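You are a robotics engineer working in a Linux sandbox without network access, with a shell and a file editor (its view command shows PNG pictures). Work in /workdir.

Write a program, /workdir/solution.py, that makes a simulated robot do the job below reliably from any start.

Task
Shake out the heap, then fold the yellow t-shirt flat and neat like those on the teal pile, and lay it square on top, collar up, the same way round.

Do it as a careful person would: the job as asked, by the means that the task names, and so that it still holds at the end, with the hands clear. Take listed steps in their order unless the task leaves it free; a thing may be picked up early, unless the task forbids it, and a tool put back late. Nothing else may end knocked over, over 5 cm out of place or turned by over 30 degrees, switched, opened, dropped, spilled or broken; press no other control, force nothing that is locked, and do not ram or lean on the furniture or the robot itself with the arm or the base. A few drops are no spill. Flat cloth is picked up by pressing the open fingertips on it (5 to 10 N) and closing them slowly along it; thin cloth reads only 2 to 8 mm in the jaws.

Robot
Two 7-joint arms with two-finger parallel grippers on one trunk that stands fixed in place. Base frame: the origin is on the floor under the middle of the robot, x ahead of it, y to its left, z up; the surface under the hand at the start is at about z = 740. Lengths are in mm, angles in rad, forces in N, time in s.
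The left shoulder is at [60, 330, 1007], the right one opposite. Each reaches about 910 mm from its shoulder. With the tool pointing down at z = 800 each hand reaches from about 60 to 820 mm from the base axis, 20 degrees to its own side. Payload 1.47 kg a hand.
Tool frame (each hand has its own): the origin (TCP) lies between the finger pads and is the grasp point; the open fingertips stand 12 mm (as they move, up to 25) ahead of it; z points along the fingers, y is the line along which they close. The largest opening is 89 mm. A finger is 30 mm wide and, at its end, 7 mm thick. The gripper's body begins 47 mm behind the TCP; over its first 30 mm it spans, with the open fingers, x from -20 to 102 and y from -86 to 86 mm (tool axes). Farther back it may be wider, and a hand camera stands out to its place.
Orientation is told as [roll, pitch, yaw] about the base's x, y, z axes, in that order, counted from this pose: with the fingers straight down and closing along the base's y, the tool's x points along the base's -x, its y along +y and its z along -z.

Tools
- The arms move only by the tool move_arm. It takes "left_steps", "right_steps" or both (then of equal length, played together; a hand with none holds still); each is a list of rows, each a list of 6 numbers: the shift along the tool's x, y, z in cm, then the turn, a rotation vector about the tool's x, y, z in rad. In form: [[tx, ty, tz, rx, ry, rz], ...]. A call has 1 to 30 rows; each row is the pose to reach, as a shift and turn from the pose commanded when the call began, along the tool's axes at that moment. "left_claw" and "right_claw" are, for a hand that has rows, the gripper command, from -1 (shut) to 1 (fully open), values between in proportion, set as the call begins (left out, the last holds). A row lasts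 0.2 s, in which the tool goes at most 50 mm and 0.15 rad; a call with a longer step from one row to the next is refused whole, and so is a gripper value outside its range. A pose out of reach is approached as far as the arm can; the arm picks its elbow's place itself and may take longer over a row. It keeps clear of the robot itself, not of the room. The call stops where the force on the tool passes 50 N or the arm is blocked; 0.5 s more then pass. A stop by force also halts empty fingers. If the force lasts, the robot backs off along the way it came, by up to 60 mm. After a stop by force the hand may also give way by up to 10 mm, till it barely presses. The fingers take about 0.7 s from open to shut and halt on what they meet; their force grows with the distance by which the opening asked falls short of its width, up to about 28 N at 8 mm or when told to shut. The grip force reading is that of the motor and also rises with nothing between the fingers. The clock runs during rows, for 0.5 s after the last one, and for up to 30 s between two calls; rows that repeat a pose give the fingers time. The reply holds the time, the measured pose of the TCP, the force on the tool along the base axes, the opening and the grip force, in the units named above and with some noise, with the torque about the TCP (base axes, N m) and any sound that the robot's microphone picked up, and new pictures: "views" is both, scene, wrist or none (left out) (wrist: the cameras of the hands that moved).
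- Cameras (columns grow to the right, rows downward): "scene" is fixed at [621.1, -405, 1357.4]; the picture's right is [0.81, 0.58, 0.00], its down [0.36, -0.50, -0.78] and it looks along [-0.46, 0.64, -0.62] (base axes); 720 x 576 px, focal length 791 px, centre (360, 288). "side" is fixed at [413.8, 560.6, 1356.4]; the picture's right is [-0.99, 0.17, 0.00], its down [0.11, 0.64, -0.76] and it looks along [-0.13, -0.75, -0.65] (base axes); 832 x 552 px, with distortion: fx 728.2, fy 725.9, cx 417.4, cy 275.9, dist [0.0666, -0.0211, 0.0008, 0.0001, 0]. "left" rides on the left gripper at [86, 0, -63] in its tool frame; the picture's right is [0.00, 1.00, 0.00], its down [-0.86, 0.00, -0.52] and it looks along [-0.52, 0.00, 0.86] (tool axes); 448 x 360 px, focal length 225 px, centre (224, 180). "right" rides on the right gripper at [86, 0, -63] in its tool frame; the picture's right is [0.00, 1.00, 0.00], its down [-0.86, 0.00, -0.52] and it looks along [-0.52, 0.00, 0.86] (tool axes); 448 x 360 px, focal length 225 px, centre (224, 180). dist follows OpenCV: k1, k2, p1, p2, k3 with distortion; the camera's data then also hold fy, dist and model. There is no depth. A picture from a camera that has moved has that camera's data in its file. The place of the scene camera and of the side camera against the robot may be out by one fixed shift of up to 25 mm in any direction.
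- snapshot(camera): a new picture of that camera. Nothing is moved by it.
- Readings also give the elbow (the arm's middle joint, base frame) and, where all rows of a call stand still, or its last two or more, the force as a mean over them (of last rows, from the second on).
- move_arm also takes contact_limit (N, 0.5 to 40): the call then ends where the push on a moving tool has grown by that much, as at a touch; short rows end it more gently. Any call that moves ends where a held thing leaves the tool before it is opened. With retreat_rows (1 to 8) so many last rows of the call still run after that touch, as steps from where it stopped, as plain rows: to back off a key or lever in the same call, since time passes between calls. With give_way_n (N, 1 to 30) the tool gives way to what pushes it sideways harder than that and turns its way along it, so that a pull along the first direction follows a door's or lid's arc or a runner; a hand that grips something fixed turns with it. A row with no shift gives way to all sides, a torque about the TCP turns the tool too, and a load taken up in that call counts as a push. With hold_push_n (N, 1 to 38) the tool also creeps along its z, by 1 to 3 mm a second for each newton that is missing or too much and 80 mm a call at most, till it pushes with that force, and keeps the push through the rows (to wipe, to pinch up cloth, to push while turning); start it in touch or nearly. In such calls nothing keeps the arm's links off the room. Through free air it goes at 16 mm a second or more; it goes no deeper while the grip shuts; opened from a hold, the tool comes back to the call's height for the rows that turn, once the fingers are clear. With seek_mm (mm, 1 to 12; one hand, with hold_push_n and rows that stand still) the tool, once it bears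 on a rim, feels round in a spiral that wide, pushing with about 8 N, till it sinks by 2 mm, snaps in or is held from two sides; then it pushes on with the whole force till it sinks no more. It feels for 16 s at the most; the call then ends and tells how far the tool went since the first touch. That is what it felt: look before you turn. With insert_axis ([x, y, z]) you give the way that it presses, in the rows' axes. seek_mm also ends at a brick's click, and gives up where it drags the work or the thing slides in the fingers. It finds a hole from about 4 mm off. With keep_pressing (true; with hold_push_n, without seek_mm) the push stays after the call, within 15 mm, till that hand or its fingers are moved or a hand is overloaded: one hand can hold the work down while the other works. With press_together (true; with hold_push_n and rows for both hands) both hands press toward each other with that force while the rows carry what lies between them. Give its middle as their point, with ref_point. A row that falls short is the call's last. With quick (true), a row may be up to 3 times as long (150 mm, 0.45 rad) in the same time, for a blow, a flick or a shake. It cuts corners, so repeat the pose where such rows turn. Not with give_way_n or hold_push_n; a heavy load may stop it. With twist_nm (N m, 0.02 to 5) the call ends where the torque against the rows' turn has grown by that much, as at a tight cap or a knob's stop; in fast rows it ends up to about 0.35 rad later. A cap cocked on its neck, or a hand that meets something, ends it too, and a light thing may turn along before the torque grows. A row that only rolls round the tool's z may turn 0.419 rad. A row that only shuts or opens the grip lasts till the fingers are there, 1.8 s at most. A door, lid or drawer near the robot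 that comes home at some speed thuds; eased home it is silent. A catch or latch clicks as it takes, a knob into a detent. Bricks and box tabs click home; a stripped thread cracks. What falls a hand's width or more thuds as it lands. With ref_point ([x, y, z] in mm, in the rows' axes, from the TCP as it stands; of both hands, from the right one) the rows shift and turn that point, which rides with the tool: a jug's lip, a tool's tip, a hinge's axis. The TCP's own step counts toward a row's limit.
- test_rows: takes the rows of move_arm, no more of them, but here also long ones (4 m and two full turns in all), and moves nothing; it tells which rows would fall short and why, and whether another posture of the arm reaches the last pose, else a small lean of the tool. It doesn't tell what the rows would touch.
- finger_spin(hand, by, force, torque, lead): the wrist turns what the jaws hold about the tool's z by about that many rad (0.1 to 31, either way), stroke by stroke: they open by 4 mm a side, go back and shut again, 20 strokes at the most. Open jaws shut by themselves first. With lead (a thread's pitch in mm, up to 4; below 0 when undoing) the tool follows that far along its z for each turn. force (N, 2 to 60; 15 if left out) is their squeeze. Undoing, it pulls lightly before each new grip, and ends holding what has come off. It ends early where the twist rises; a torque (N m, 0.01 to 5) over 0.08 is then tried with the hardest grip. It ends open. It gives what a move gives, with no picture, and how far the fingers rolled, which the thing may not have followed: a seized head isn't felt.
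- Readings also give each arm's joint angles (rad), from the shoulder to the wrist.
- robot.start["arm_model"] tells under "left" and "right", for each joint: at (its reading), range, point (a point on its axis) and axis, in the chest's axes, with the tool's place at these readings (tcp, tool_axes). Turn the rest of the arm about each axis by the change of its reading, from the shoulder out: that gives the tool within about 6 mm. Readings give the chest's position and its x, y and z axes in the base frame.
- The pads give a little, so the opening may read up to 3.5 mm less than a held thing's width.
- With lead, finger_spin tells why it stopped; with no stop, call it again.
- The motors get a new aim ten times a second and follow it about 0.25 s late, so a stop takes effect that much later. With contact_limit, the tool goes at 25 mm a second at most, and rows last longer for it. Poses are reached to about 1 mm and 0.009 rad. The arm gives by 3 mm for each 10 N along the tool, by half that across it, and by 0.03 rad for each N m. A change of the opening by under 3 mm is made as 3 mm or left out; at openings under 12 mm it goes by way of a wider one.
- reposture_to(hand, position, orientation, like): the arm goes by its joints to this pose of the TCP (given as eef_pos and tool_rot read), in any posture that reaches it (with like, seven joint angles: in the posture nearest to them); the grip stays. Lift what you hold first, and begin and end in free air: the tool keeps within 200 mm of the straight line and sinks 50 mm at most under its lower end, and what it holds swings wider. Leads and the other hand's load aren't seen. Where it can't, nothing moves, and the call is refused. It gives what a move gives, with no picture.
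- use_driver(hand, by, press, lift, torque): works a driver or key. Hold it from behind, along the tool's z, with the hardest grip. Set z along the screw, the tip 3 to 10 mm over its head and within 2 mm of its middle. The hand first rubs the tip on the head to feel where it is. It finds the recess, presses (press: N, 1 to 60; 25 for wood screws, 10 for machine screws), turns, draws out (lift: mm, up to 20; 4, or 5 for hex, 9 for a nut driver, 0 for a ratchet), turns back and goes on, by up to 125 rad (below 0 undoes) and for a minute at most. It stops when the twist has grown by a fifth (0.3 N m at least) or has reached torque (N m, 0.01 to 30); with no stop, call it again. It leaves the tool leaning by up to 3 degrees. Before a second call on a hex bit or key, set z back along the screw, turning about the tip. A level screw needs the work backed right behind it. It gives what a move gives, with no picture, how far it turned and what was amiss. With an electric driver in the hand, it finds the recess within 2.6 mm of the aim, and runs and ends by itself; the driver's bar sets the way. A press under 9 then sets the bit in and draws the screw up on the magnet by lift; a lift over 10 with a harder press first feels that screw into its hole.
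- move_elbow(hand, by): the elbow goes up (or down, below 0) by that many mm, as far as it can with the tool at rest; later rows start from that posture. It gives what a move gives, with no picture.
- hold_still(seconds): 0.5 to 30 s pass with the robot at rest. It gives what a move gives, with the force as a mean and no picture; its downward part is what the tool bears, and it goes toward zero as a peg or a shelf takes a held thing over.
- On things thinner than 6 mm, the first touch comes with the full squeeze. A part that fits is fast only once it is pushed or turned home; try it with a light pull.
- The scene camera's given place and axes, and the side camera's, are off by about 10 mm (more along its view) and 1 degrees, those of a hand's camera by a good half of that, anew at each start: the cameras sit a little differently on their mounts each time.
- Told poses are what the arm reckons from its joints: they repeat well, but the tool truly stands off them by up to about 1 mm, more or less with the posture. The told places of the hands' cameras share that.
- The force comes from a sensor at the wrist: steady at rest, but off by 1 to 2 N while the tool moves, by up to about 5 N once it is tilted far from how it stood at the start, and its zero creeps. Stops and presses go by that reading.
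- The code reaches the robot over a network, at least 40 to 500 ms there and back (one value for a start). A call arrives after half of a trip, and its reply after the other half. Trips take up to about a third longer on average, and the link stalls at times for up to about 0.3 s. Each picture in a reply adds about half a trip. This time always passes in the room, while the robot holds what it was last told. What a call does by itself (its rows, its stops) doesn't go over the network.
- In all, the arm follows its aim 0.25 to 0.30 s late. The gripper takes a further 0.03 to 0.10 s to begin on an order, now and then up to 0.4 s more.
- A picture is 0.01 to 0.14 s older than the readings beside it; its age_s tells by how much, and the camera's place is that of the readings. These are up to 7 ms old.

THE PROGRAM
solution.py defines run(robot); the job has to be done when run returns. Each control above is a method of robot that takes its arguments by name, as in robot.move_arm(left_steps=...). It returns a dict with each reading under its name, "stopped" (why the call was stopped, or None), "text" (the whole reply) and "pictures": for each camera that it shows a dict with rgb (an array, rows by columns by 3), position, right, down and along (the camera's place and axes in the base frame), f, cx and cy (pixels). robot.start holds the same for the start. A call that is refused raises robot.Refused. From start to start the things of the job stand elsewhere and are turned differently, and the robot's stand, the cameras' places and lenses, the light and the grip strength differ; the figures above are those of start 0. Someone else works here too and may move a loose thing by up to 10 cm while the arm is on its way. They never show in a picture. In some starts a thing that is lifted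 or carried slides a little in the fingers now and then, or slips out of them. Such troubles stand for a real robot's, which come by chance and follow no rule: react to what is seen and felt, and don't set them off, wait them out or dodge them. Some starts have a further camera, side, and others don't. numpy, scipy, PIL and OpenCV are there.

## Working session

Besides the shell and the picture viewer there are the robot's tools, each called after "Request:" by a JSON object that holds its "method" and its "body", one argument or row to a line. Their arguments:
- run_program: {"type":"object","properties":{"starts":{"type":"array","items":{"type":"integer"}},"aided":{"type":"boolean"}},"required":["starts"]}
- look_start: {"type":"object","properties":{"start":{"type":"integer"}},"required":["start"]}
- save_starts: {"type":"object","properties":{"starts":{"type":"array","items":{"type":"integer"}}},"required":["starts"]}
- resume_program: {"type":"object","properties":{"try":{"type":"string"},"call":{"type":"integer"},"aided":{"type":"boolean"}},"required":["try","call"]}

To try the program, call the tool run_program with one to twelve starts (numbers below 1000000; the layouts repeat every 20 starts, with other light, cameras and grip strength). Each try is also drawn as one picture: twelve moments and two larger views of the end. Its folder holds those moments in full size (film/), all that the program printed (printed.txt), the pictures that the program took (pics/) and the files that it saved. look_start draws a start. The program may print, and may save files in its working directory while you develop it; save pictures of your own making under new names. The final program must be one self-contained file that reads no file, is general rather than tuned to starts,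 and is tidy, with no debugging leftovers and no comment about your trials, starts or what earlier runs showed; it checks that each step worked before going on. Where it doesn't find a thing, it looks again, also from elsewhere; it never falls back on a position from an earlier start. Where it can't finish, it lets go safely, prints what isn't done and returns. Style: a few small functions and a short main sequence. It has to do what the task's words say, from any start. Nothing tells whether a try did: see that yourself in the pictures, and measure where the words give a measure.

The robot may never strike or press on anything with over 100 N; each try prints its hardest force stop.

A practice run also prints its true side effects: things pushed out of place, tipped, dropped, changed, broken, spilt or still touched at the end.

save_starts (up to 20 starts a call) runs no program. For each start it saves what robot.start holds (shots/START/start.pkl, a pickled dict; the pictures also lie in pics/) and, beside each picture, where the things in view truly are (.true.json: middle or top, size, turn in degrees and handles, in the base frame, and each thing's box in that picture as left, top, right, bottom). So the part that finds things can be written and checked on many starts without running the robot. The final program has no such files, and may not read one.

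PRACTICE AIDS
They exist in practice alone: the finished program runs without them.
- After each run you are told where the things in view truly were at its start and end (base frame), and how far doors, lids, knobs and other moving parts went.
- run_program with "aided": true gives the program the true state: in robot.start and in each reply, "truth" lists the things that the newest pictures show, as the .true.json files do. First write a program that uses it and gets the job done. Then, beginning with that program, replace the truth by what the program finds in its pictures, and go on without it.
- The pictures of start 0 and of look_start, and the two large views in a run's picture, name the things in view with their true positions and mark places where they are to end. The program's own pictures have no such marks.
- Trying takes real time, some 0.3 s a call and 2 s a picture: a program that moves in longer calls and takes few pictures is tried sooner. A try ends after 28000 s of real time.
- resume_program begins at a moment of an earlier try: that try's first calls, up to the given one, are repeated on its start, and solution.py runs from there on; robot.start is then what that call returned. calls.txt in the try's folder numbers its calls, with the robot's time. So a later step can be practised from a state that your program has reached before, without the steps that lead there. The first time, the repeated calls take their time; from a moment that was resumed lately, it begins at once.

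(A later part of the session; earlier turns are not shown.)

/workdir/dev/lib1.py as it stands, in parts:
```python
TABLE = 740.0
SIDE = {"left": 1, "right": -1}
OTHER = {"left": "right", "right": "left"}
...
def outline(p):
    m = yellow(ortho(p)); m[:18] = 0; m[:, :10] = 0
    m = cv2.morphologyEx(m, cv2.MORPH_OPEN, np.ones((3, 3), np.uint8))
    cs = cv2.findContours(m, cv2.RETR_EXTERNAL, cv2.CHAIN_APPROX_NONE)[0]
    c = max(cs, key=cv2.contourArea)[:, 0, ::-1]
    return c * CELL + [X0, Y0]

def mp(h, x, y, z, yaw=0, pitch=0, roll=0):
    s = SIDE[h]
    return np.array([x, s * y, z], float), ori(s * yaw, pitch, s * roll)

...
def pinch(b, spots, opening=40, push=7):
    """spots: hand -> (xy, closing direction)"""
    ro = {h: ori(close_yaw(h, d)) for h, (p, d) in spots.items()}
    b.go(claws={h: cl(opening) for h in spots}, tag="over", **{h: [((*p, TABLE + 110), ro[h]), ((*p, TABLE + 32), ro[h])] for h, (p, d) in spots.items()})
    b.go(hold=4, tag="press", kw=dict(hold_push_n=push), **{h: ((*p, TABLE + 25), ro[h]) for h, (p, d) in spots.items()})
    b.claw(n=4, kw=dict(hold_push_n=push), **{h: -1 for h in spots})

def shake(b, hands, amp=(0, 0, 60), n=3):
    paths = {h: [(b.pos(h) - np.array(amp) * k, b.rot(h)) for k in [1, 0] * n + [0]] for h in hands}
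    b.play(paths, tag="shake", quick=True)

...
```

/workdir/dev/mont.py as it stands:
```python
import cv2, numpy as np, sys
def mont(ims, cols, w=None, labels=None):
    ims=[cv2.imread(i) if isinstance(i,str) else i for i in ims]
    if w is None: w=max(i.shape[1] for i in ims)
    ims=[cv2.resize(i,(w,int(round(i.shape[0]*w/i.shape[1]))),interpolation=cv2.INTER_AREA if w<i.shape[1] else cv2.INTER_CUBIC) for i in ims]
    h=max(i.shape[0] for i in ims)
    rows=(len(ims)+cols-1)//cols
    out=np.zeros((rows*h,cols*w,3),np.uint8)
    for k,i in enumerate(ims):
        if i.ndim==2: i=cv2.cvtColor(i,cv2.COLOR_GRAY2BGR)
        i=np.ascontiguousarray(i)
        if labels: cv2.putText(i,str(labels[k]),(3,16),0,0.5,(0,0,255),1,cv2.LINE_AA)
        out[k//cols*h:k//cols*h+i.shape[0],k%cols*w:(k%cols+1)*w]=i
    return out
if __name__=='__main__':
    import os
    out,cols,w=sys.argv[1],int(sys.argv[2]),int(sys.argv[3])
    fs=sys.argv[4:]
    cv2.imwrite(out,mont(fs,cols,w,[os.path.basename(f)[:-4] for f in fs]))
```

Request:
{"method": "run_program", "body": {
  "starts": [0,3,5,8],
  "aided": true
}}

```text
start 0: the program ran to its end; ended at 58 s after 35 calls; force stops 0; side effects: tee is still touched; picture: runs/003_start0/film.png
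truly, at the start (base frame, mm): yellow t-shirt middle [417.0, 41.0, 772.0], its own corners (two of the hem, then the upper outer ends) [[496.0, 46.0, 741.0], [424.0, 37.0, 741.0], [368.0, 139.0, 741.0], [472.0, -36.0, 741.0]], the middle of its top edge [333.0, 63.0, 745.0], 20% lying open; folded teal t-shirt middle [425.0, 508.0, 771.0], turned -100.0 degrees; folded teal t-shirt middle [435.0, 505.0, 750.0], turned -103.0 degrees
truly, at the end (base frame, mm): yellow t-shirt middle [431.0, -258.0, 954.0], its own corners (two of the hem, then the upper outer ends) [[423.0, -257.0, 865.0], [453.0, -327.0, 742.0], [419.0, -207.0, 768.0], [428.0, -239.0, 1176.0]], the middle of its top edge [488.0, -204.0, 1011.0], 13% lying open
] open 0.34
#24 drag t=41.9 wall=266 stop=None l:[429 401 930] w0.0 F[-0.6  0.7  0.5] r:[ 450 -101 1080] w88.8 F[-0.9 -0.6  1.3]
#25 snap right t=None wall=267 stop=None l:[429 401 930] w0.0 F[-0.6  0.7  0.5] r:[ 450 -101 1080] w88.8 F[-0.9 -0.6  1.3]
   own [[398.0, -312.0, 742.0], [529.0, -121.0, 742.0], [397.0, -98.0, 751.0], [390.0, -414.0, 751.0]] neck [473.0, -267.0, 771.0] open 0.34
#26 snap left t=None wall=268 stop=None l:[429 401 930] w0.0 F[-0.6  0.7  0.5] r:[ 450 -101 1080] w88.8 F[-0.9 -0.6  1.3]
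   own [[398.0, -312.0, 742.0], [529.0, -121.0, 742.0], [397.0, -98.0, 751.0], [390.0, -414.0, 751.0]] neck [473.0, -267.0, 771.0] open 0.34
#27 snap scene t=None wall=269 stop=None l:[429 401 930] w0.0 F[-0.6  0.7  0.5] r:[ 450 -101 1080] w88.8 F[-0.9 -0.6  1.3]
   own [[398.0, -312.0, 742.0], [529.0, -121.0, 742.0], [397.0, -98.0, 751.0], [390.0, -414.0, 751.0]] neck [473.0, -267.0, 771.0] open 0.34
tip [ 378. -430.] [0.87554191 0.48314218]
#28 over t=45.3 wall=276 stop=None l:[430 400 930] w0.0 F[-0.2  0.9 -0.2] r:[ 396 -418  773] w40.4 F[-0.3  0.9  2.3]
#29 press t=47.5 wall=293 stop=None l:[430 400 930] w0.0 F[-0.3  0.3  0. ] r:[ 400 -420  770] w40.4 F[0.6 0.5 6.6]
#30 claw t=53.7 wall=356 stop=None l:[430 400 930] w0.0 F[ 0.   0.6 -0.2] r:[ 400 -420  772] w7.6 F[1.5 0.3 6.9]
#31 both t=57.3 wall=383 stop=None l:[ 432  260 1200] w0.0 F[-0.2  0.5 -0.6] r:[ 432 -260 1197] w6.8 F[ 0.2 -0.6 -0.9]
#32 snap left t=None wall=384 stop=None l:[ 432  260 1200] w0.0 F[-0.2  0.5 -0.6] r:[ 432 -260 1197] w6.8 F[ 0.2 -0.6 -0.9]
   own [[426.0, -274.0, 866.0], [450.0, -330.0, 742.0], [410.0, -217.0, 767.0], [428.0, -239.0, 1176.0]] neck [474.0, -194.0, 1009.0] open 0.13
#33 snap right t=None wall=386 stop=None l:[ 432  260 1200] w0.0 F[-0.2  0.5 -0.6] r:[ 432 -260 1197] w6.8 F[ 0.2 -0.6 -0.9]
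   own [[424.0, -267.0, 865.0], [451.0, -329.0, 742.0], [412.0, -213.0, 768.0], [428.0, -239.0, 1176.0]] neck [478.0, -200.0, 1009.0] open 0.13
#34 snap scene t=None wall=388 stop=None l:[ 432  260 1200] w0.0 F[-0.2  0.5 -0.6] r:[ 432 -260 1197] w6.8 F[ 0.2 -0.6 -0.9]
   own [[422.0, -261.0, 865.0], [451.0, -328.0, 742.0], [414.0, -209.0, 768.0], [428.0, -239.0, 1176.0]] neck [482.0, -202.0, 1010.0] open 0.14
#35 snap side t=None wall=391 stop=None l:[ 432  260 1200] w0.0 F[-0.2  0.5 -0.6] r:[ 432 -260 1197] w6.8 F[ 0.2 -0.6 -0.9]
   own [[423.0, -257.0, 865.0], [453.0, -327.0, 742.0], [417.0, -206.0, 769.0], [428.0, -239.0, 1176.0]] neck [487.0, -202.0, 1011.0] open 0.13

start 3: the program ran to its end; ended at 61 s after 35 calls; force stops 0; side effects: tee is still touched; picture: runs/003_start3/film.png
truly, at the start (base frame, mm): yellow t-shirt middle [423.0, 59.0, 772.0], its own corners (two of the hem, then the upper outer ends) [[344.0, 55.0, 741.0], [416.0, 64.0, 741.0], [472.0, -39.0, 741.0], [368.0, 136.0, 741.0]], the middle of its top edge [507.0, 37.0, 745.0], 20% lying open
truly, at the end (base frame, mm): yellow t-shirt middle [427.0, 26.0, 1096.0], its own corners (two of the hem, then the upper outer ends) [[386.0, -32.0, 1049.0], [430.0, -243.0, 1189.0], [445.0, -85.0, 910.0], [425.0, 257.0, 1162.0]], the middle of its top edge [429.0, 152.0, 979.0], 19% lying open
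-21.0, 1364.0]] neck [426.0, 31.0, 1158.0] open 0.12
#24 drag t=45.9 wall=327 stop=None l:[429 400 930] w3.6 F[ 0.2 -0.7 -0.9] r:[ 450 -100 1080] w88.5 F[-0.4 -0.7 -0.6]
#25 snap right t=None wall=329 stop=None l:[429 400 930] w3.6 F[ 0.2 -0.7 -0.9] r:[ 450 -100 1080] w88.5 F[-0.4 -0.7 -0.6]
   own [[316.0, 192.0, 742.0], [423.0, 48.0, 750.0], [485.0, 91.0, 748.0], [423.0, 410.0, 891.0]] neck [375.0, 295.0, 747.0] open 0.38
#26 snap left t=None wall=332 stop=None l:[429 400 930] w3.6 F[ 0.2 -0.7 -0.9] r:[ 450 -100 1080] w88.5 F[-0.4 -0.7 -0.6]
   own [[316.0, 192.0, 742.0], [423.0, 48.0, 749.0], [485.0, 91.0, 748.0], [423.0, 410.0, 891.0]] neck [375.0, 295.0, 747.0] open 0.38
#27 snap scene t=None wall=334 stop=None l:[429 400 930] w3.6 F[ 0.2 -0.7 -0.9] r:[ 450 -100 1080] w88.5 F[-0.4 -0.7 -0.6]
   own [[316.0, 192.0, 742.0], [423.0, 48.0, 749.0], [485.0, 91.0, 748.0], [423.0, 410.0, 891.0]] neck [375.0, 295.0, 747.0] open 0.38
tip [426.  42.] [0.56558976 0.82468674]
#28 over t=49.0 wall=360 stop=None l:[429 400 930] w3.6 F[ 0.1 -0.2 -0.9] r:[438  60 772] w39.6 F[ 0.3 -0.3  0.1]
#29 press t=50.6 wall=375 stop=None l:[429 400 930] w3.6 F[ 0.3 -0.2 -0.8] r:[440  62 766] w40.5 F[0.4 0.6 7.5]
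#30 claw t=56.9 wall=438 stop=None l:[429 401 930] w3.6 F[ 0.3 -0.2 -1. ] r:[440  62 768] w4.5 F[1.8 0.6 7. ]
#31 both t=60.2 wall=468 stop=None l:[ 430  258 1201] w3.6 F[ 0.4 -4.  -1.2] r:[ 431 -256 1198] w4.5 F[-1.3  4.3 -1.3]
#32 snap left t=None wall=469 stop=None l:[ 430  258 1201] w3.6 F[ 0.4 -4.  -1.2] r:[ 431 -256 1198] w4.5 F[-1.3  4.3 -1.3]
   own [[388.0, -33.0, 1049.0], [430.0, -243.0, 1189.0], [441.0, -85.0, 910.0], [425.0, 256.0, 1162.0]] neck [427.0, 152.0, 979.0] open 0.18
#33 snap right t=None wall=471 stop=None l:[ 430  258 1201] w3.6 F[ 0.4 -4.  -1.2] r:[ 431 -256 1198] w4.5 F[-1.3  4.3 -1.3]
   own [[393.0, -33.0, 1047.0], [430.0, -243.0, 1189.0], [446.0, -84.0, 909.0], [425.0, 257.0, 1162.0]] neck [432.0, 152.0, 979.0] open 0.19
#34 snap scene t=None wall=473 stop=None l:[ 430  258 1201] w3.6 F[ 0.4 -4.  -1.2] r:[ 431 -256 1198] w4.5 F[-1.3  4.3 -1.3]
   own [[384.0, -32.0, 1049.0], [430.0, -243.0, 1189.0], [445.0, -84.0, 909.0], [425.0, 257.0, 1162.0]] neck [429.0, 153.0, 979.0] open 0.19
#35 snap side t=None wall=475 stop=None l:[ 430  258 1201] w3.6 F[ 0.4 -4.  -1.2] r:[ 431 -256 1198] w4.5 F[-1.3  4.3 -1.3]
   own [[383.0, -32.0, 1050.0], [430.0, -243.0, 1189.0], [445.0, -85.0, 910.0], [425.0, 257.0, 1162.0]] neck [429.0, 152.0, 979.0] open 0.19

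start 5: the program ran to its end; ended at 67 s after 35 calls; force stops 0; side effects: tee is still touched; picture: runs/003_start5/film.png
truly, at the start (base frame, mm): yellow t-shirt middle [423.0, 59.0, 772.0], its own corners (two of the hem, then the upper outer ends) [[344.0, 55.0, 741.0], [416.0, 64.0, 741.0], [472.0, -39.0, 741.0], [368.0, 136.0, 741.0]], the middle of its top edge [507.0, 37.0, 745.0], 20% lying open; folded teal t-shirt middle [380.0, 536.0, 771.0], turned -98.0 degrees
truly, at the end (base frame, mm): yellow t-shirt middle [436.0, -31.0, 1137.0], its own corners (two of the hem, then the upper outer ends) [[414.0, -23.0, 1012.0], [404.0, -204.0, 1160.0], [478.0, -176.0, 1026.0], [427.0, 238.0, 1171.0]], the middle of its top edge [473.0, 57.0, 1068.0], 22% lying open
, -16.0, 1177.0] open 0.13
#24 drag t=55.4 wall=368 stop=None l:[430 399 930] w5.2 F[ 0.5 -0.1 -1. ] r:[ 449 -101 1080] w88.8 F[ 0.4  0.  -0.5]
#25 snap right t=None wall=370 stop=None l:[430 399 930] w5.2 F[ 0.5 -0.1 -1. ] r:[ 449 -101 1080] w88.8 F[ 0.4  0.  -0.5]
   own [[415.0, 270.0, 742.0], [373.0, 85.0, 742.0], [509.0, 71.0, 742.0], [430.0, 397.0, 900.0]] neck [471.0, 268.0, 751.0] open 0.33
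#26 snap left t=None wall=372 stop=None l:[430 399 930] w5.2 F[ 0.5 -0.1 -1. ] r:[ 449 -101 1080] w88.8 F[ 0.4  0.  -0.5]
   own [[415.0, 270.0, 742.0], [373.0, 85.0, 742.0], [509.0, 71.0, 742.0], [430.0, 397.0, 900.0]] neck [470.0, 269.0, 751.0] open 0.33
#27 snap scene t=None wall=375 stop=None l:[430 399 930] w5.2 F[ 0.5 -0.1 -1. ] r:[ 449 -101 1080] w88.8 F[ 0.4  0.  -0.5]
   own [[415.0, 270.0, 742.0], [373.0, 85.0, 742.0], [509.0, 71.0, 742.0], [430.0, 397.0, 900.0]] neck [470.0, 269.0, 751.0] open 0.32
tip [380.  40.] [0.17341201 0.98484937]
#28 over t=58.9 wall=393 stop=None l:[429 399 930] w5.2 F[ 0.4 -0.3 -1. ] r:[384  63 773] w40.4 F[-0.1  0.4  1.4]
#29 press t=60.7 wall=404 stop=None l:[429 400 930] w5.2 F[ 0.4 -0.1 -1. ] r:[384  64 771] w37.6 F[-1.   0.5  8. ]
#30 claw t=63.0 wall=422 stop=None l:[429 399 930] w5.2 F[ 0.4 -0.4 -1. ] r:[385  63 772] w6.4 F[0.7 2.1 5.9]
#31 both t=66.4 wall=455 stop=None l:[ 427  248 1200] w5.2 F[  1.4 -21.1  -1.4] r:[ 428 -245 1197] w6.0 F[-0.2 21.2 -0.5]
#32 snap left t=None wall=457 stop=None l:[ 427  248 1200] w5.2 F[  1.4 -21.1  -1.4] r:[ 428 -245 1197] w6.0 F[-0.2 21.2 -0.5]
   own [[416.0, -23.0, 1012.0], [404.0, -204.0, 1159.0], [473.0, -176.0, 1024.0], [427.0, 238.0, 1171.0]] neck [472.0, 57.0, 1067.0] open 0.21
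#33 snap right t=None wall=460 stop=None l:[ 427  248 1200] w5.2 F[  1.4 -21.1  -1.4] r:[ 428 -245 1197] w6.0 F[-0.2 21.2 -0.5]
   own [[414.0, -23.0, 1012.0], [404.0, -204.0, 1160.0], [476.0, -175.0, 1025.0], [427.0, 238.0, 1171.0]] neck [475.0, 57.0, 1068.0] open 0.22
#34 snap scene t=None wall=463 stop=None l:[ 427  248 1200] w5.2 F[  1.4 -21.1  -1.4] r:[ 428 -245 1197] w6.0 F[-0.2 21.2 -0.5]
   own [[415.0, -23.0, 1012.0], [404.0, -204.0, 1160.0], [478.0, -176.0, 1025.0], [427.0, 238.0, 1171.0]] neck [472.0, 57.0, 1067.0] open 0.22
#35 snap side t=None wall=466 stop=None l:[ 427  248 1200] w5.2 F[  1.4 -21.1  -1.4] r:[ 428 -245 1197] w6.0 F[-0.2 21.2 -0.5]
   own [[415.0, -23.0, 1012.0], [404.0, -203.0, 1160.0], [471.0, -175.0, 1024.0], [427.0, 238.0, 1171.0]] neck [474.0, 57.0, 1068.0] open 0.22

start 8: the program ran to its end; ended at 65 s after 35 calls; force stops 0; side effects: tee is still touched; picture: runs/003_start8/film.png
truly, at the start (base frame, mm): yellow t-shirt middle [417.0, 41.0, 772.0], its own corners (two of the hem, then the upper outer ends) [[496.0, 46.0, 741.0], [424.0, 37.0, 741.0], [368.0, 139.0, 741.0], [472.0, -36.0, 741.0]], the middle of its top edge [333.0, 63.0, 745.0], 20% lying open; folded teal t-shirt middle [437.0, 517.0, 771.0], turned -70.0 degrees
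truly, at the end (base frame, mm): yellow t-shirt middle [428.0, -1.0, 1100.0], its own corners (two of the hem, then the upper outer ends) [[457.0, 37.0, 1030.0], [430.0, 248.0, 1178.0], [420.0, 111.0, 906.0], [428.0, -236.0, 1179.0]], the middle of its top edge [425.0, -129.0, 994.0], 18% lying open
, 947.0]] neck [432.0, -67.0, 979.0] open 0.11
#24 drag t=53.2 wall=448 stop=None l:[432 400 929] w4.7 F[-0.5 -0.2  0. ] r:[ 450 -100 1081] w88.9 F[ 0.1 -0.4  0. ]
#25 snap right t=None wall=451 stop=None l:[432 400 929] w4.7 F[-0.5 -0.2  0. ] r:[ 450 -100 1081] w88.9 F[ 0.1 -0.4  0. ]
   own [[476.0, 269.0, 742.0], [434.0, 395.0, 904.0], [413.0, 248.0, 741.0], [422.0, 15.0, 741.0]] neck [459.0, 95.0, 745.0] open 0.29
#26 snap left t=None wall=453 stop=None l:[432 400 929] w4.7 F[-0.5 -0.2  0. ] r:[ 450 -100 1081] w88.9 F[ 0.1 -0.4  0. ]
   own [[476.0, 269.0, 742.0], [434.0, 394.0, 904.0], [413.0, 248.0, 741.0], [422.0, 15.0, 741.0]] neck [459.0, 95.0, 745.0] open 0.29
#27 snap scene t=None wall=455 stop=None l:[432 400 929] w4.7 F[-0.5 -0.2  0. ] r:[ 450 -100 1081] w88.9 F[ 0.1 -0.4  0. ]
   own [[476.0, 269.0, 742.0], [434.0, 394.0, 904.0], [413.0, 248.0, 741.0], [422.0, 15.0, 741.0]] neck [459.0, 95.0, 745.0] open 0.29
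tip [426.  12.] [0.16976825 0.98548401]
#28 over t=56.3 wall=472 stop=None l:[432 400 928] w4.7 F[ 0.  -0.2 -0.4] r:[431  34 772] w39.8 F[-0.4 -0.1 -0.1]
#29 press t=58.0 wall=483 stop=None l:[432 400 928] w4.7 F[-0.1  0.  -0.4] r:[431  35 766] w40.2 F[-0.1 -0.8  7. ]
#30 claw t=60.9 wall=503 stop=None l:[432 400 928] w4.7 F[-0.2  0.  -0.5] r:[431  35 766] w3.5 F[-0.2  0.5  6.7]
#31 both t=63.9 wall=524 stop=None l:[ 430  258 1201] w4.7 F[ 0.3 -3.3 -1. ] r:[ 429 -255 1198] w3.1 F[-0.2  3.9 -0.4]
#32 snap left t=None wall=525 stop=None l:[ 430  258 1201] w4.7 F[ 0.3 -3.3 -1. ] r:[ 429 -255 1198] w3.1 F[-0.2  3.9 -0.4]
   own [[455.0, 37.0, 1030.0], [431.0, 248.0, 1178.0], [417.0, 112.0, 907.0], [428.0, -236.0, 1178.0]] neck [419.0, -128.0, 994.0] open 0.18
#33 snap right t=None wall=527 stop=None l:[ 430  258 1201] w4.7 F[ 0.3 -3.3 -1. ] r:[ 429 -255 1198] w3.1 F[-0.2  3.9 -0.4]
   own [[459.0, 37.0, 1030.0], [431.0, 248.0, 1178.0], [417.0, 112.0, 907.0], [428.0, -236.0, 1179.0]] neck [426.0, -129.0, 994.0] open 0.18
#34 snap scene t=None wall=529 stop=None l:[ 430  258 1201] w4.7 F[ 0.3 -3.3 -1. ] r:[ 429 -255 1198] w3.1 F[-0.2  3.9 -0.4]
   own [[459.0, 37.0, 1030.0], [430.0, 248.0, 1178.0], [414.0, 112.0, 906.0], [428.0, -236.0, 1179.0]] neck [425.0, -129.0, 994.0] open 0.18
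#35 snap side t=None wall=531 stop=None l:[ 430  258 1201] w4.7 F[ 0.3 -3.3 -1. ] r:[ 429 -255 1198] w3.1 F[-0.2  3.9 -0.4]
   own [[456.0, 37.0, 1030.0], [430.0, 248.0, 1178.0], [418.0, 112.0, 906.0], [428.0, -236.0, 1179.0]] neck [425.0, -129.0, 994.0] open 0.18
```

```bash
cd /workdir; ls runs
```

```text
002_start0
003_start0
003_start3
003_start5
003_start8
```

```bash
cd /workdir; for s in 0 8; do echo == $s; grep -E '^#|tip' runs/003_start$s/printed.txt | grep -v snap | cut -c1-150; done; for s in 0 3 5 8; do ls runs/003_start$s/pics/*.png | grep -v 000_ | head -14; done > /tmp/l; python3 dev/mont.py view/a.jpg 7 285 $(cat /tmp/l)
```

```text
== 0
#1  t=3.4 wall=3 stop=None l:[ 400  450 1100] w88.8 F[ 0.   0.4 -0.6] r:[ 421    0 1100] w88.8 F[-0.7 -0.4  0.4]
tip [476. -60.] [-0.26576201  0.96403867]
#3 over t=5.8 wall=10 stop=None l:[ 400  450 1100] w88.8 F[-0.5  0.7 -0.3] r:[467 -39 772] w40.0 F[ 0.1 -0.2  0.8]
#4 press t=7.9 wall=31 stop=None l:[ 400  450 1100] w88.8 F[-0.3  0.7 -0.2] r:[471 -37 767] w40.0 F[-0.4  0.6  6.8]
#5 claw t=14.1 wall=98 stop=None l:[ 400  450 1100] w88.8 F[ 0.   0.5 -0.2] r:[471 -36 769] w6.8 F[0.1 1.7 7.4]
#6 lift t=19.9 wall=145 stop=None l:[ 431  450 1100] w88.8 F[-0.1  1.1 -2. ] r:[ 435    5 1395] w4.8 F[ 0.3 -1.  -1.2]
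#8 shake t=21.8 wall=161 stop=None l:[ 431  450 1100] w88.8 F[-0.2  0.9 -2.4] r:[ 435    5 1396] w4.8 F[-0.2 -1.1 -1.4]
#11 drag t=26.4 wall=197 stop=None l:[ 450   99 1082] w88.8 F[ 0.1 -0.2  0.3] r:[ 431 -401  930] w4.8 F[-0.3 -0.3 -0.3]
tip [504. -96.] [ 0.06429248 -0.9979311 ]
#15 over t=28.8 wall=221 stop=None l:[498 -88 882] w40.0 F[0.  0.5 0.1] r:[ 431 -401  930] w4.8 F[-0.1 -0.4 -0.2]
#16 press t=29.6 wall=228 stop=None l:[499 -89 873] w40.0 F[0. 0. 0.] r:[ 431 -401  930] w4.8 F[-0.1 -0.2 -0.5]
#17 claw t=31.4 wall=243 stop=None l:[499 -89 861] w0.0 F[-0.1  0.1  0.1] r:[ 431 -401  930] w4.8 F[ 0.  -0.1 -0.6]
#18 claw t=33.0 wall=254 stop=None l:[499 -89 862] w0.0 F[-0.1  0.4  0.1] r:[ 431 -401  930] w88.8 F[-0.1 -0.2 -0.3]
#19 lift t=34.2 wall=256 stop=None l:[498 -88 882] w0.0 F[0.4 0.3 0.9] r:[ 431 -414  977] w88.8 F[-0.1 -0.7 -0.6]
#21 shake t=36.7 wall=260 stop=None l:[498 -88 881] w0.0 F[0.1 0.3 0.2] r:[ 431 -414  977] w88.8 F[ 0.  -0.8 -0.5]
#24 drag t=41.9 wall=266 stop=None l:[429 401 930] w0.0 F[-0.6  0.7  0.5] r:[ 450 -101 1080] w88.8 F[-0.9 -0.6  1.3]
tip [ 378. -430.] [0.87554191 0.48314218]
#28 over t=45.3 wall=276 stop=None l:[430 400 930] w0.0 F[-0.2  0.9 -0.2] r:[ 396 -418  773] w40.4 F[-0.3  0.9  2.3]
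#29 press t=47.5 wall=293 stop=None l:[430 400 930] w0.0 F[-0.3  0.3  0. ] r:[ 400 -420  770] w40.4 F[0.6 0.5 6.6]
#30 claw t=53.7 wall=356 stop=None l:[430 400 930] w0.0 F[ 0.   0.6 -0.2] r:[ 400 -420  772] w7.6 F[1.5 0.3 6.9]
#31 both t=57.3 wall=383 stop=None l:[ 432  260 1200] w0.0 F[-0.2  0.5 -0.6] r:[ 432 -260 1197] w6.8 F[ 0.2 -0.6 -0.9]
== 8
#1  t=3.2 wall=3 stop=None l:[ 400  450 1100] w88.9 F[-0.1 -0.4  0. ] r:[ 420   -1 1100] w88.9 F[-0.1 -0.4  0. ]
tip [476. -56.] [-0.25515426  0.96690036]
#3 over t=5.8 wall=10 stop=None l:[ 400  450 1100] w88.9 F[ 0.1 -0.2  0. ] r:[469 -34 771] w39.8 F[ 0.1 -0.1  0.5]
#4 press t=7.5 wall=23 stop=None l:[ 400  450 1100] w88.9 F[ 0.1 -0.1  0. ] r:[471 -33 767] w40.6 F[-1.4  0.3  7.4]
#5 claw t=9.7 wall=46 stop=None l:[ 400  450 1100] w88.9 F[ 0.1 -0.1  0.2] r:[471 -32 768] w6.6 F[-0.4  1.6  7.4]
#6 lift t=15.6 wall=103 stop=None l:[ 431  450 1100] w88.9 F[ 0.3 -0.2  0. ] r:[ 431    0 1396] w6.2 F[-0.1  0.4 -0.8]
#8 shake t=18.2 wall=126 stop=None l:[ 430  450 1100] w88.9 F[ 0.1 -0.3 -0.1] r:[ 431   -2 1396] w6.2 F[-0.2  0.2 -0.6]
#11 drag t=23.6 wall=167 stop=None l:[ 450  100 1080] w88.9 F[-0.5 -0.2 -0.1] r:[ 430 -397  930] w6.2 F[-0.2  0.   0.1]
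tip [500. -80.] [-0.5809661  -0.81392775]
#15 over t=29.9 wall=224 stop=None l:[488 -98 772] w40.2 F[ 0.  -0.1  0. ] r:[ 430 -397  930] w6.2 F[-0.3  0.  -0.2]
#16 press t=31.6 wall=240 stop=None l:[488 -99 765] w40.6 F[-0.6 -0.6  7.4] r:[ 430 -397  930] w6.2 F[-0.2 -0.1  0. ]
#17 claw t=37.8 wall=326 stop=None l:[ 487 -100  767] w5.9 F[-1.1 -2.   7. ] r:[ 430 -397  930] w6.2 F[-0.2 -0.1 -0.2]
#18 claw t=40.2 wall=357 stop=None l:[ 487 -100  767] w5.9 F[-1.3 -1.9  7.2] r:[ 430 -399  929] w88.9 F[0.1 0.1 0.1]
#19 lift t=46.5 wall=407 stop=None l:[ 432   -4 1395] w4.7 F[-0.1 -0.3 -0.7] r:[ 430 -450 1100] w88.9 F[ 0.   0.3 -0.3]
#21 shake t=48.4 wall=419 stop=None l:[ 432   -4 1396] w4.7 F[ 0.3  0.2 -0.6] r:[ 430 -450 1100] w88.9 F[ 0.   0.4 -0.2]
#24 drag t=53.2 wall=448 stop=None l:[432 400 929] w4.7 F[-0.5 -0.2  0. ] r:[ 450 -100 1081] w88.9 F[ 0.1 -0.4  0. ]
tip [426.  12.] [0.16976825 0.98548401]
#28 over t=56.3 wall=472 stop=None l:[432 400 928] w4.7 F[ 0.  -0.2 -0.4] r:[431  34 772] w39.8 F[-0.4 -0.1 -0.1]
#29 press t=58.0 wall=483 stop=None l:[432 400 928] w4.7 F[-0.1  0.  -0.4] r:[431  35 766] w40.2 F[-0.1 -0.8  7. ]
#30 claw t=60.9 wall=503 stop=None l:[432 400 928] w4.7 F[-0.2  0.  -0.5] r:[431  35 766] w3.5 F[-0.2  0.5  6.7]
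#31 both t=63.9 wall=524 stop=None l:[ 430  258 1201] w4.7 F[ 0.3 -3.3 -1. ] r:[ 429 -255 1198] w3.1 F[-0.2  3.9 -0.4]
```

View /workdir/view/a.jpg

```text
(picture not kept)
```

```bash
cd /workdir; cat > dev/lib0.py <<'E'
import time, json, pickle
import numpy as np
import cv2
from scipy.spatial.transform import Rotation as Rot

HANDS = ("left", "right")
R0 = Rot.from_matrix(np.diag([-1.0, 1.0, -1.0]))
LOG = []

def log(*a):
    with open("log.txt", "a") as f: print(*a, file=f)

def ori(yaw=0.0, pitch=0.0, roll=0.0):
    return Rot.from_euler("xyz", [roll, pitch, yaw], degrees=True) * R0

class Bot:
    def __init__(self, robot):
        self.robot = robot
        self.r = robot.start
        self.n = 0
        self.t0 = time.time()
        self.truth = robot.start.get("truth")
        self.rng = np.random.default_rng(int(robot.start["pictures"]["left"]["rgb"].astype(np.int64).sum()))
    def pos(self, h): return np.array(self.r[h + "_eef_pos"], float)
    def rot(self, h): return Rot.from_euler("xyz", self.r[h + "_tool_rot"]) * R0
    def width(self, h): return self.r[h + "_grip_width"]
    def force(self, h): return np.array(self.r[h + "_wrist_force"])
    def take(self, r, tag=""):
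        if "left_eef_pos" in r: self.r = r
        if r.get("truth"): self.truth = r["truth"]
        self.n += 1
        odd = [l for l in r["text"].split("\n") if not l.startswith(("left_", "right_", "time_s", "chest")) and "joints allow" not in l and l]
        if "left_eef_pos" in r:
            log(f"#{self.n} {tag} t={r.get('time_s')} wall={time.time()-self.t0:.0f}",
              *[f"{h[0]}:{np.round(self.pos(h)).astype(int)} w{self.width(h)} F{self.force(h)}" for h in HANDS], *["\n      !" + l for l in odd])
            with open("full.txt", "a") as f: print(f"#{self.n} {tag}\n" + r["text"], file=f)
        return r
    def rows(self, h, poses):
        p0, inv = self.pos(h), self.rot(h).inv()
        return [[*map(float, inv.apply(p - p0) / 10), *map(float, (inv * q).as_rotvec())] for p, q in poses]
    def play(self, paths, claws=None, tag="", **kw):
        n = len(next(iter(paths.values())))
        for i in range(0, n, 30):
            a = dict(kw)
            for h, path in paths.items():
                a[h + "_steps"] = self.rows(h, path[i:i + 30])
                if claws and h in claws: a[h + "_claw"] = claws[h]
            r = self.take(self.robot.move_arm(**a), tag)
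            if r["stopped"]: break
        return r
    def go(self, step=47.0, turn=0.14, claws=None, hold=0, tag="", kw=None, **goals):
        """goals: hand -> (pos, rot) or list of these"""
        goals = {h: (g if isinstance(g, list) else [g]) for h, g in goals.items()}
        cur = {h: (self.pos(h), self.rot(h)) for h in goals}
        paths = {h: [] for h in goals}
        for k in range(max(len(g) for g in goals.values())):
            nxt = {}
            for h, g in goals.items():
                p, q = g[min(k, len(g) - 1)]
                nxt[h] = (cur[h][0] if p is None else np.array(p, float), cur[h][1] if q is None else q)
            n = max(1, *[int(np.ceil(max(np.linalg.norm(nxt[h][0] - cur[h][0]) / step, (cur[h][1].inv() * nxt[h][1]).magnitude() / turn))) for h in goals])
            for h in goals:
                rv = (cur[h][1].inv() * nxt[h][1]).as_rotvec()
                paths[h] += [(cur[h][0] + (nxt[h][0] - cur[h][0]) * i / n, cur[h][1] * Rot.from_rotvec(rv * i / n)) for i in range(1, n + 1)]
            cur = nxt
        for h in goals: paths[h] += [cur[h]] * hold
        return self.play(paths, claws, tag, **(kw or {}))
    def claw(self, n=4, tag="claw", kw=None, **c):
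        return self.play({h: [(self.pos(h), self.rot(h))] * n for h in c}, c, tag, **(kw or {}))
    def snap(self, cam, name=""):
        r = self.take(self.robot.snapshot(camera=cam), "snap " + cam)
        p = r["pictures"][cam]
        t = [t for t in r.get("truth") or [] if "yellow" in t["name"]]
        log(f"#{self.n} snap {cam} {name}", *(["own", np.array(t[0]["own_corners"]).astype(int).tolist(), "neck", t[0]["neck"], "open", t[0]["lies_open"]] if t else []))
        with open(f"s{self.n:03d}_{name}_{cam}.pkl", "wb") as f: pickle.dump(dict(p, truth=r.get("truth")), f)
        return p
    def own(self):
        t = [t for t in self.truth if "yellow" in t["name"]][0]
        return np.array(t["own_corners"] + [t["neck"]])
E
cat > dev/e3.py <<'E'
def unit(v): return np.array(v, float) / np.linalg.norm(v)

def inward(c, p, r=45):
    return unit(c[np.linalg.norm(c - p, axis=1) < r].mean(0) - p)

def tip(c, d):
    p = c[np.argmax(c @ unit(d))]
    return p, inward(c, p)

def yaw_of(b, h):
    y = b.rot(h).as_matrix()[:, 1]
    return np.degrees(np.arctan2(-y[0], y[1]))

def lean(yaw, d, deg):
    """tool at this yaw, fingers leaning toward the horizontal direction d"""
    d = unit(d)
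    return Rot.from_rotvec(np.radians(deg) * np.array([d[1], -d[0], 0])) * ori(yaw)

def stretch(b, guess):
    mid = (b.pos("left") + b.pos("right")) / 2
    u = unit(b.pos("left") - b.pos("right"))
    b.go(tag="stretch", step=8, kw=dict(contact_limit=2.5), **{h: (mid + SIDE[h] * u * (guess / 2), None) for h in HANDS})
    log("span", np.linalg.norm(b.pos("left") - b.pos("right")))

def spread(b, hang, span, yaws=None):
    """both hands hold; lift, stretch, shake, lay toward the robot"""
    yaws = yaws or {h: yaw_of(b, h) for h in HANDS}
    top = TABLE + hang + 40
    cy = 0
    b.go(tag="lift2", **{h: [(b.pos(h) + [0, 0, 120], None), ((600, cy + SIDE[h] * (span / 2 - 15), top), lean(yaws[h], (1, 0), 35))] for h in HANDS})
    stretch(b, span + 120)
    half = (b.pos("left")[1] - b.pos("right")[1]) / 2 - 3
    cy = (b.pos("left")[1] + b.pos("right")[1]) / 2
    at = lambda h, x, z, a: (np.array([x, cy + SIDE[h] * half, z]), lean(yaws[h], (1, 0), a))
    b.play({h: [at(h, x, z, 35) for x, z in [(600, top), (520, top + 50), (620, top), (520, top + 50), (620, top), (620, top)]] for h in HANDS}, tag="shake", quick=True)
    b.snap("scene", "hang")
    x0 = min(720, 240 + hang + 80)
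    b.go(tag="lay", **{h: [at(h, x0, top, 45), at(h, x0 - 60, top - 70, 35), at(h, 310, TABLE + 60, 0), at(h, 240, TABLE + 32, 0)] for h in HANDS})
    ends = {h: b.pos(h)[:2] for h in HANDS}
    b.claw(n=2, left=0, right=0)
    b.go(tag="look", left=[(b.pos("left") + [0, 0, 80], None), mp("left", 350, 420, 1000, 45, 0)], right=[(b.pos("right") + [0, 0, 80], None), mp("right", 470, 0, 1130, 0, 31)], claws=dict(left=1, right=1))
    return ends

def pinch2(b, a, c):
    if a[0][1] < c[0][1]: a, c = c, a
    pinch(b, {"left": a, "right": c})
    return np.linalg.norm(a[0] - c[0])

def run(robot):
    b = Bot(robot)
    b.go(left=mp("left", 400, 450, 1000, 0, 0), right=mp("right", 420, 0, 1100, 0, 31))
    c = outline(b.snap("right", "heap"))
    a = b.rng.uniform(0, 2 * np.pi)
    p, v = tip(c, (np.cos(a), np.sin(a)))
    log("tip", p, v)
    pinch(b, {"right": (p + 20 * v, v)})
    h = "right"
    for k in range(2):
        o = OTHER[h]; s = SIDE[h]
        yaw = yaw_of(b, h)
        b.go(tag="lift", **{h: [(b.pos(h) + [0, 0, 100], None), ((430, -s * 50, 1300), lean(yaw, (1, -s), 55))], o: mp(o, 400, 450, 1000, 0, 0)})
        shake(b, [h], (0, 0, 100), 2)
        b.go(tag="drag", **{h: [((430, s * 60, 1150), lean(yaw, (1, -s), 30)), ((430, s * 360, 880), ori(yaw))], o: [mp(o, 430, 300, 1050, 0, 15), mp(o, 470, 40, 1050, 0, 31)]})
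        c = outline(b.snap(o, "trail"))
        p, v = tip(c, (0, SIDE[o]))
        log("tip", p, v)
        pinch(b, {o: (p + 20 * v, v)})
        if k == 0:
            b.claw(n=2, **{h: 1})
            b.go(tag="off", **{h: (b.pos(h) + [0, s * 50, 50], None)})
            h = o
    ends = spread(b, 330, 450)
    c = outline(b.snap("right", "diag"))
    p, v = tip(c, (1, 0))
    far = max(HANDS, key=lambda h: abs(ends[h][1] - p[1]))
    q, w = tip(c, (-.3, SIDE[far]))
    log("lobe", p, "sleeve", q)
    pinch2(b, (p + 20 * v, v), (q + 20 * w, w))
    spread(b, 400, 380)
    c = outline(b.snap("right", "sleeves"))
    p, v = tip(c, (1, 1)); q, w = tip(c, (1, -1))
    log("hems", p, q)
    pinch2(b, (p + 20 * v, (1, 0)), (q + 20 * w, (1, 0)))
    spread(b, 440, 230)
    b.snap("right", "hems")
E
cat dev/lib0.py dev/lib1.py dev/e3.py > solution.py
```

```text
(no output)
```

Request:
{"method": "run_program", "body": {
  "starts": [0,1,2,3,4,5,6,7,8,9,10,11],
  "aided": true
}}

```text
start 0: the program ran to its end; ended at 121 s after 51 calls; force stops 1, the hardest at 50 N; side effects: none; picture: runs/004_start0/film.png
truly, at the start (base frame, mm): yellow t-shirt middle [417.0, 41.0, 772.0], its own corners (two of the hem, then the upper outer ends) [[496.0, 46.0, 741.0], [424.0, 37.0, 741.0], [368.0, 139.0, 741.0], [472.0, -36.0, 741.0]], the middle of its top edge [333.0, 63.0, 745.0], 20% lying open; folded teal t-shirt middle [425.0, 508.0, 771.0], turned -100.0 degrees; folded teal t-shirt middle [435.0, 505.0, 750.0], turned -103.0 degrees
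truly, at the end (base frame, mm): yellow t-shirt middle [406.0, -2.0, 749.0], its own corners (two of the hem, then the upper outer ends) [[570.0, 161.0, 748.0], [625.0, -49.0, 747.0], [465.0, -142.0, 741.0], [260.0, 152.0, 754.0]], the middle of its top edge [235.0, -91.0, 743.0], 72% lying open; folded teal t-shirt middle [425.0, 508.0, 771.0], turned -100.0 degrees; folded teal t-shirt middle [435.0, 505.0, 750.0], turned -103.0 degrees

start 1: the program ran to its end; ended at 128 s after 51 calls; force stops 0; side effects: none; picture: runs/004_start1/film.png
truly, at the start (base frame, mm): yellow t-shirt middle [417.0, 41.0, 772.0], its own corners (two of the hem, then the upper outer ends) [[496.0, 46.0, 741.0], [424.0, 37.0, 741.0], [368.0, 139.0, 741.0], [472.0, -36.0, 741.0]], the middle of its top edge [333.0, 63.0, 745.0], 20% lying open; folded teal t-shirt middle [416.0, 542.0, 771.0], turned -96.0 degrees
truly, at the end (base frame, mm): yellow t-shirt middle [406.0, -22.0, 748.0], its own corners (two of the hem, then the upper outer ends) [[515.0, 158.0, 743.0], [252.0, 117.0, 752.0], [291.0, -91.0, 761.0], [650.0, -107.0, 746.0]], the middle of its top edge [403.0, -189.0, 742.0], 72% lying open; folded teal t-shirt middle [426.0, 539.0, 750.0], turned -99.0 degrees

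start 2: the program crashed; ended at 82 s after 35 calls; force stops 0; side effects: tee is still touched; picture: runs/004_start2/film.png
truly, at the start (base frame, mm): yellow t-shirt middle [417.0, 41.0, 772.0], its own corners (two of the hem, then the upper outer ends) [[496.0, 46.0, 741.0], [424.0, 37.0, 741.0], [368.0, 139.0, 741.0], [472.0, -36.0, 741.0]], the middle of its top edge [333.0, 63.0, 745.0], 20% lying open; folded teal t-shirt middle [380.0, 544.0, 771.0], turned -105.0 degrees; folded teal t-shirt middle [389.0, 544.0, 750.0], turned -107.0 degrees
truly, at the end (base frame, mm): yellow t-shirt middle [305.0, -30.0, 746.0], its own corners (two of the hem, then the upper outer ends) [[439.0, 58.0, 744.0], [236.0, 230.0, 742.0], [446.0, 44.0, 741.0], [330.0, -269.0, 747.0]], the middle of its top edge [307.0, -185.0, 742.0], 52% lying open
Traceback (most recent call last):
  File "solution.py", line 210, in run
    spread(b, 400, 380)
    ~~~~~~^^^^^^^^^^^^^
  File "solution.py", line 166, in spread
    b.play({h: [at(h, x, z, 35) for x, z in [(600, top), (520, top + 50), (620, top), (520, top + 50), (620, top), (620, top)]] for h in HANDS}, tag="shake", quick=True)
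    ~~~~~~^^^^^^^^^^^^^^^^^^^^^^^^^^^^^^^^^^^^^^^^^^^^^^^^^^^^^^^^^^^^^^^^^^^^^^^^^^^^^^^^^^^^^^^^^^^^^^^^^^^^^^^^^^^^^^^^^^^^^^^^^^^^^^^^^^^^^^^^^^^^^^^^^^^^^^^^^^^^^^^
  File "solution.py", line 48, in play
    r = self.take(self.robot.move_arm(**a), tag)
                  ~~~~~~~~~~~~~~~~~~~^^^^^
Refused: row 1 steps farther than a row can; nothing moved

start 3: the program ran to its end; ended at 117 s after 51 calls; force stops 0; side effects: none; picture: runs/004_start3/film.png
truly, at the start (base frame, mm): yellow t-shirt middle [423.0, 59.0, 772.0], its own corners (two of the hem, then the upper outer ends) [[344.0, 55.0, 741.0], [416.0, 64.0, 741.0], [472.0, -39.0, 741.0], [368.0, 136.0, 741.0]], the middle of its top edge [507.0, 37.0, 745.0], 20% lying open
truly, at the end (base frame, mm): yellow t-shirt middle [405.0, 2.0, 748.0], its own corners (two of the hem, then the upper outer ends) [[553.0, 193.0, 742.0], [590.0, -54.0, 742.0], [475.0, -122.0, 744.0], [241.0, 155.0, 751.0]], the middle of its top edge [235.0, -86.0, 742.0], 73% lying open; folded teal t-shirt middle [396.0, 549.0, 771.0], turned -89.0 degrees; folded teal t-shirt middle [406.0, 553.0, 750.0], turned -92.0 degrees

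start 4: the program ran to its end; ended at 125 s after 51 calls; force stops 0; side effects: none; picture: runs/004_start4/film.png
truly, at the start (base frame, mm): yellow t-shirt middle [423.0, 59.0, 772.0], its own corners (two of the hem, then the upper outer ends) [[344.0, 55.0, 741.0], [416.0, 64.0, 741.0], [472.0, -39.0, 741.0], [368.0, 136.0, 741.0]], the middle of its top edge [507.0, 37.0, 745.0], 20% lying open
truly, at the end (base frame, mm): yellow t-shirt middle [385.0, 6.0, 753.0], its own corners (two of the hem, then the upper outer ends) [[236.0, 123.0, 752.0], [397.0, 78.0, 744.0], [232.0, -122.0, 757.0], [497.0, 115.0, 741.0]], the middle of its top edge [458.0, -121.0, 742.0], 48% lying open; folded teal t-shirt middle [376.0, 540.0, 771.0], turned -75.0 degrees; folded teal t-shirt middle [386.0, 552.0, 750.0], turned -77.0 degrees

start 5: the program ran to its end; ended at 138 s after 51 calls; force stops 0; side effects: none; picture: runs/004_start5/film.png
truly, at the start (base frame, mm): yellow t-shirt middle [423.0, 59.0, 772.0], its own corners (two of the hem, then the upper outer ends) [[344.0, 55.0, 741.0], [416.0, 64.0, 741.0], [472.0, -39.0, 741.0], [368.0, 136.0, 741.0]], the middle of its top edge [507.0, 37.0, 745.0], 20% lying open; folded teal t-shirt middle [380.0, 536.0, 771.0], turned -98.0 degrees
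truly, at the end (base frame, mm): yellow t-shirt middle [427.0, -8.0, 745.0], its own corners (two of the hem, then the upper outer ends) [[240.0, 156.0, 751.0], [262.0, -162.0, 761.0], [546.0, -221.0, 743.0], [558.0, 201.0, 742.0]], the middle of its top edge [616.0, -5.0, 742.0], 87% lying open; folded teal t-shirt middle [380.0, 536.0, 771.0], turned -98.0 degrees; folded teal t-shirt middle [390.0, 532.0, 750.0], turned -101.0 degrees

start 6: the program ran to its end; ended at 138 s after 51 calls; force stops 0; side effects: none; picture: runs/004_start6/film.png
truly, at the start (base frame, mm): yellow t-shirt middle [423.0, 59.0, 772.0], its own corners (two of the hem, then the upper outer ends) [[344.0, 55.0, 741.0], [416.0, 64.0, 741.0], [472.0, -39.0, 741.0], [368.0, 136.0, 741.0]], the middle of its top edge [507.0, 37.0, 745.0], 20% lying open; folded teal t-shirt middle [432.0, 484.0, 771.0], turned -72.0 degrees; folded teal t-shirt middle [441.0, 495.0, 750.0], turned -74.0 degrees; tea towel middle [806.0, -232.0, 763.0], its own corners [[816.0, -93.0, 741.0], [737.0, -239.0, 741.0], [878.0, -339.0, 741.0], [884.0, -200.0, 752.0]], 23% lying open
truly, at the end (base frame, mm): yellow t-shirt middle [417.0, 12.0, 749.0], its own corners (two of the hem, then the upper outer ends) [[570.0, -146.0, 749.0], [587.0, 51.0, 742.0], [401.0, 105.0, 741.0], [255.0, -142.0, 751.0]], the middle of its top edge [231.0, 104.0, 748.0], 76% lying open; folded teal t-shirt middle [432.0, 484.0, 771.0], turned -72.0 degrees; folded teal t-shirt middle [441.0, 495.0, 750.0], turned -74.0 degrees

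start 7: the program ran to its end; ended at 133 s after 51 calls; force stops 1, the hardest at 50 N; side effects: none; picture: runs/004_start7/film.png
truly, at the start (base frame, mm): yellow t-shirt middle [423.0, 59.0, 772.0], its own corners (two of the hem, then the upper outer ends) [[344.0, 55.0, 741.0], [416.0, 64.0, 741.0], [472.0, -39.0, 741.0], [368.0, 136.0, 741.0]], the middle of its top edge [507.0, 37.0, 745.0], 20% lying open; folded teal t-shirt middle [401.0, 538.0, 771.0], turned -81.0 degrees; folded teal t-shirt middle [412.0, 549.0, 750.0], turned -84.0 degrees
truly, at the end (base frame, mm): yellow t-shirt middle [397.0, 18.0, 750.0], its own corners (two of the hem, then the upper outer ends) [[536.0, -155.0, 744.0], [615.0, 82.0, 744.0], [370.0, 115.0, 744.0], [251.0, -104.0, 748.0]], the middle of its top edge [276.0, 92.0, 764.0], 65% lying open; folded teal t-shirt middle [401.0, 538.0, 771.0], turned -81.0 degrees; folded teal t-shirt middle [412.0, 549.0, 750.0], turned -84.0 degrees

start 8: the program ran to its end; ended at 120 s after 51 calls; force stops 1, the hardest at 50 N; side effects: none; picture: runs/004_start8/film.png
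truly, at the start (base frame, mm): yellow t-shirt middle [417.0, 41.0, 772.0], its own corners (two of the hem, then the upper outer ends) [[496.0, 46.0, 741.0], [424.0, 37.0, 741.0], [368.0, 139.0, 741.0], [472.0, -36.0, 741.0]], the middle of its top edge [333.0, 63.0, 745.0], 20% lying open; folded teal t-shirt middle [437.0, 517.0, 771.0], turned -70.0 degrees
truly, at the end (base frame, mm): yellow t-shirt middle [429.0, -15.0, 750.0], its own corners (two of the hem, then the upper outer ends) [[431.0, 125.0, 742.0], [247.0, 123.0, 744.0], [244.0, -102.0, 755.0], [680.0, -42.0, 741.0]], the middle of its top edge [464.0, -150.0, 742.0], 73% lying open; folded teal t-shirt middle [437.0, 517.0, 771.0], turned -70.0 degrees; folded teal t-shirt middle [445.0, 526.0, 750.0], turned -73.0 degrees

start 9: the program crashed; ended at 108 s after 46 calls; force stops 0; side effects: none; picture: runs/004_start9/film.png
truly, at the start (base frame, mm): yellow t-shirt middle [417.0, 41.0, 772.0], its own corners (two of the hem, then the upper outer ends) [[496.0, 46.0, 741.0], [424.0, 37.0, 741.0], [368.0, 139.0, 741.0], [472.0, -36.0, 741.0]], the middle of its top edge [333.0, 63.0, 745.0], 20% lying open
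truly, at the end (base frame, mm): yellow t-shirt middle [448.0, 242.0, 761.0], its own corners (two of the hem, then the upper outer ends) [[222.0, 256.0, 752.0], [487.0, 276.0, 773.0], [493.0, 238.0, 743.0], [538.0, 318.0, 741.0]], the middle of its top edge [469.0, 225.0, 751.0], 25% lying open; folded teal t-shirt middle [430.0, 517.0, 771.0], turned -65.0 degrees; folded teal t-shirt middle [438.0, 523.0, 750.0], turned -68.0 degrees
Traceback (most recent call last):
  File "solution.py", line 215, in run
    spread(b, 440, 230)
    ~~~~~~^^^^^^^^^^^^^
  File "solution.py", line 166, in spread
    b.play({h: [at(h, x, z, 35) for x, z in [(600, top), (520, top + 50), (620, top), (520, top + 50), (620, top), (620, top)]] for h in HANDS}, tag="shake", quick=True)
    ~~~~~~^^^^^^^^^^^^^^^^^^^^^^^^^^^^^^^^^^^^^^^^^^^^^^^^^^^^^^^^^^^^^^^^^^^^^^^^^^^^^^^^^^^^^^^^^^^^^^^^^^^^^^^^^^^^^^^^^^^^^^^^^^^^^^^^^^^^^^^^^^^^^^^^^^^^^^^^^^^^^^^
  File "solution.py", line 48, in play
    r = self.take(self.robot.move_arm(**a), tag)
                  ~~~~~~~~~~~~~~~~~~~^^^^^
Refused: row 1 steps farther than a row can; nothing moved

start 10: the program ran to its end; ended at 114 s after 51 calls; force stops 1, the hardest at 50 N; side effects: none; picture: runs/004_start10/film.png
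truly, at the start (base frame, mm): yellow t-shirt middle [417.0, 41.0, 772.0], its own corners (two of the hem, then the upper outer ends) [[496.0, 46.0, 741.0], [424.0, 37.0, 741.0], [368.0, 139.0, 741.0], [472.0, -36.0, 741.0]], the middle of its top edge [333.0, 63.0, 745.0], 20% lying open; folded teal t-shirt middle [427.0, 480.0, 771.0], turned -108.0 degrees; folded teal t-shirt middle [436.0, 482.0, 750.0], turned -111.0 degrees
truly, at the end (base frame, mm): yellow t-shirt middle [514.0, 124.0, 755.0], its own corners (two of the hem, then the upper outer ends) [[520.0, 148.0, 742.0], [600.0, 169.0, 775.0], [259.0, 121.0, 744.0], [641.0, 135.0, 746.0]], the middle of its top edge [497.0, 65.0, 743.0], 34% lying open; folded teal t-shirt middle [427.0, 480.0, 771.0], turned -108.0 degrees; folded teal t-shirt middle [436.0, 482.0, 750.0], turned -111.0 degrees

start 11: the program ran to its end; ended at 126 s after 51 calls; force stops 0; side effects: none; picture: runs/004_start11/film.png
truly, at the start (base frame, mm): yellow t-shirt middle [417.0, 41.0, 772.0], its own corners (two of the hem, then the upper outer ends) [[496.0, 45.0, 741.0], [424.0, 36.0, 741.0], [368.0, 139.0, 741.0], [472.0, -36.0, 741.0]], the middle of its top edge [333.0, 63.0, 745.0], 20% lying open; folded teal t-shirt middle [438.0, 480.0, 771.0], turned -87.0 degrees; folded teal t-shirt middle [449.0, 486.0, 750.0], turned -90.0 degrees
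truly, at the end (base frame, mm): yellow t-shirt middle [410.0, -4.0, 750.0], its own corners (two of the hem, then the upper outer ends) [[631.0, 53.0, 743.0], [511.0, -76.0, 742.0], [285.0, -120.0, 746.0], [500.0, 93.0, 751.0]], the middle of its top edge [249.0, 88.0, 742.0], 62% lying open; folded teal t-shirt middle [438.0, 480.0, 771.0], turned -87.0 degrees; folded teal t-shirt middle [449.0, 486.0, 750.0], turned -90.0 degrees
```

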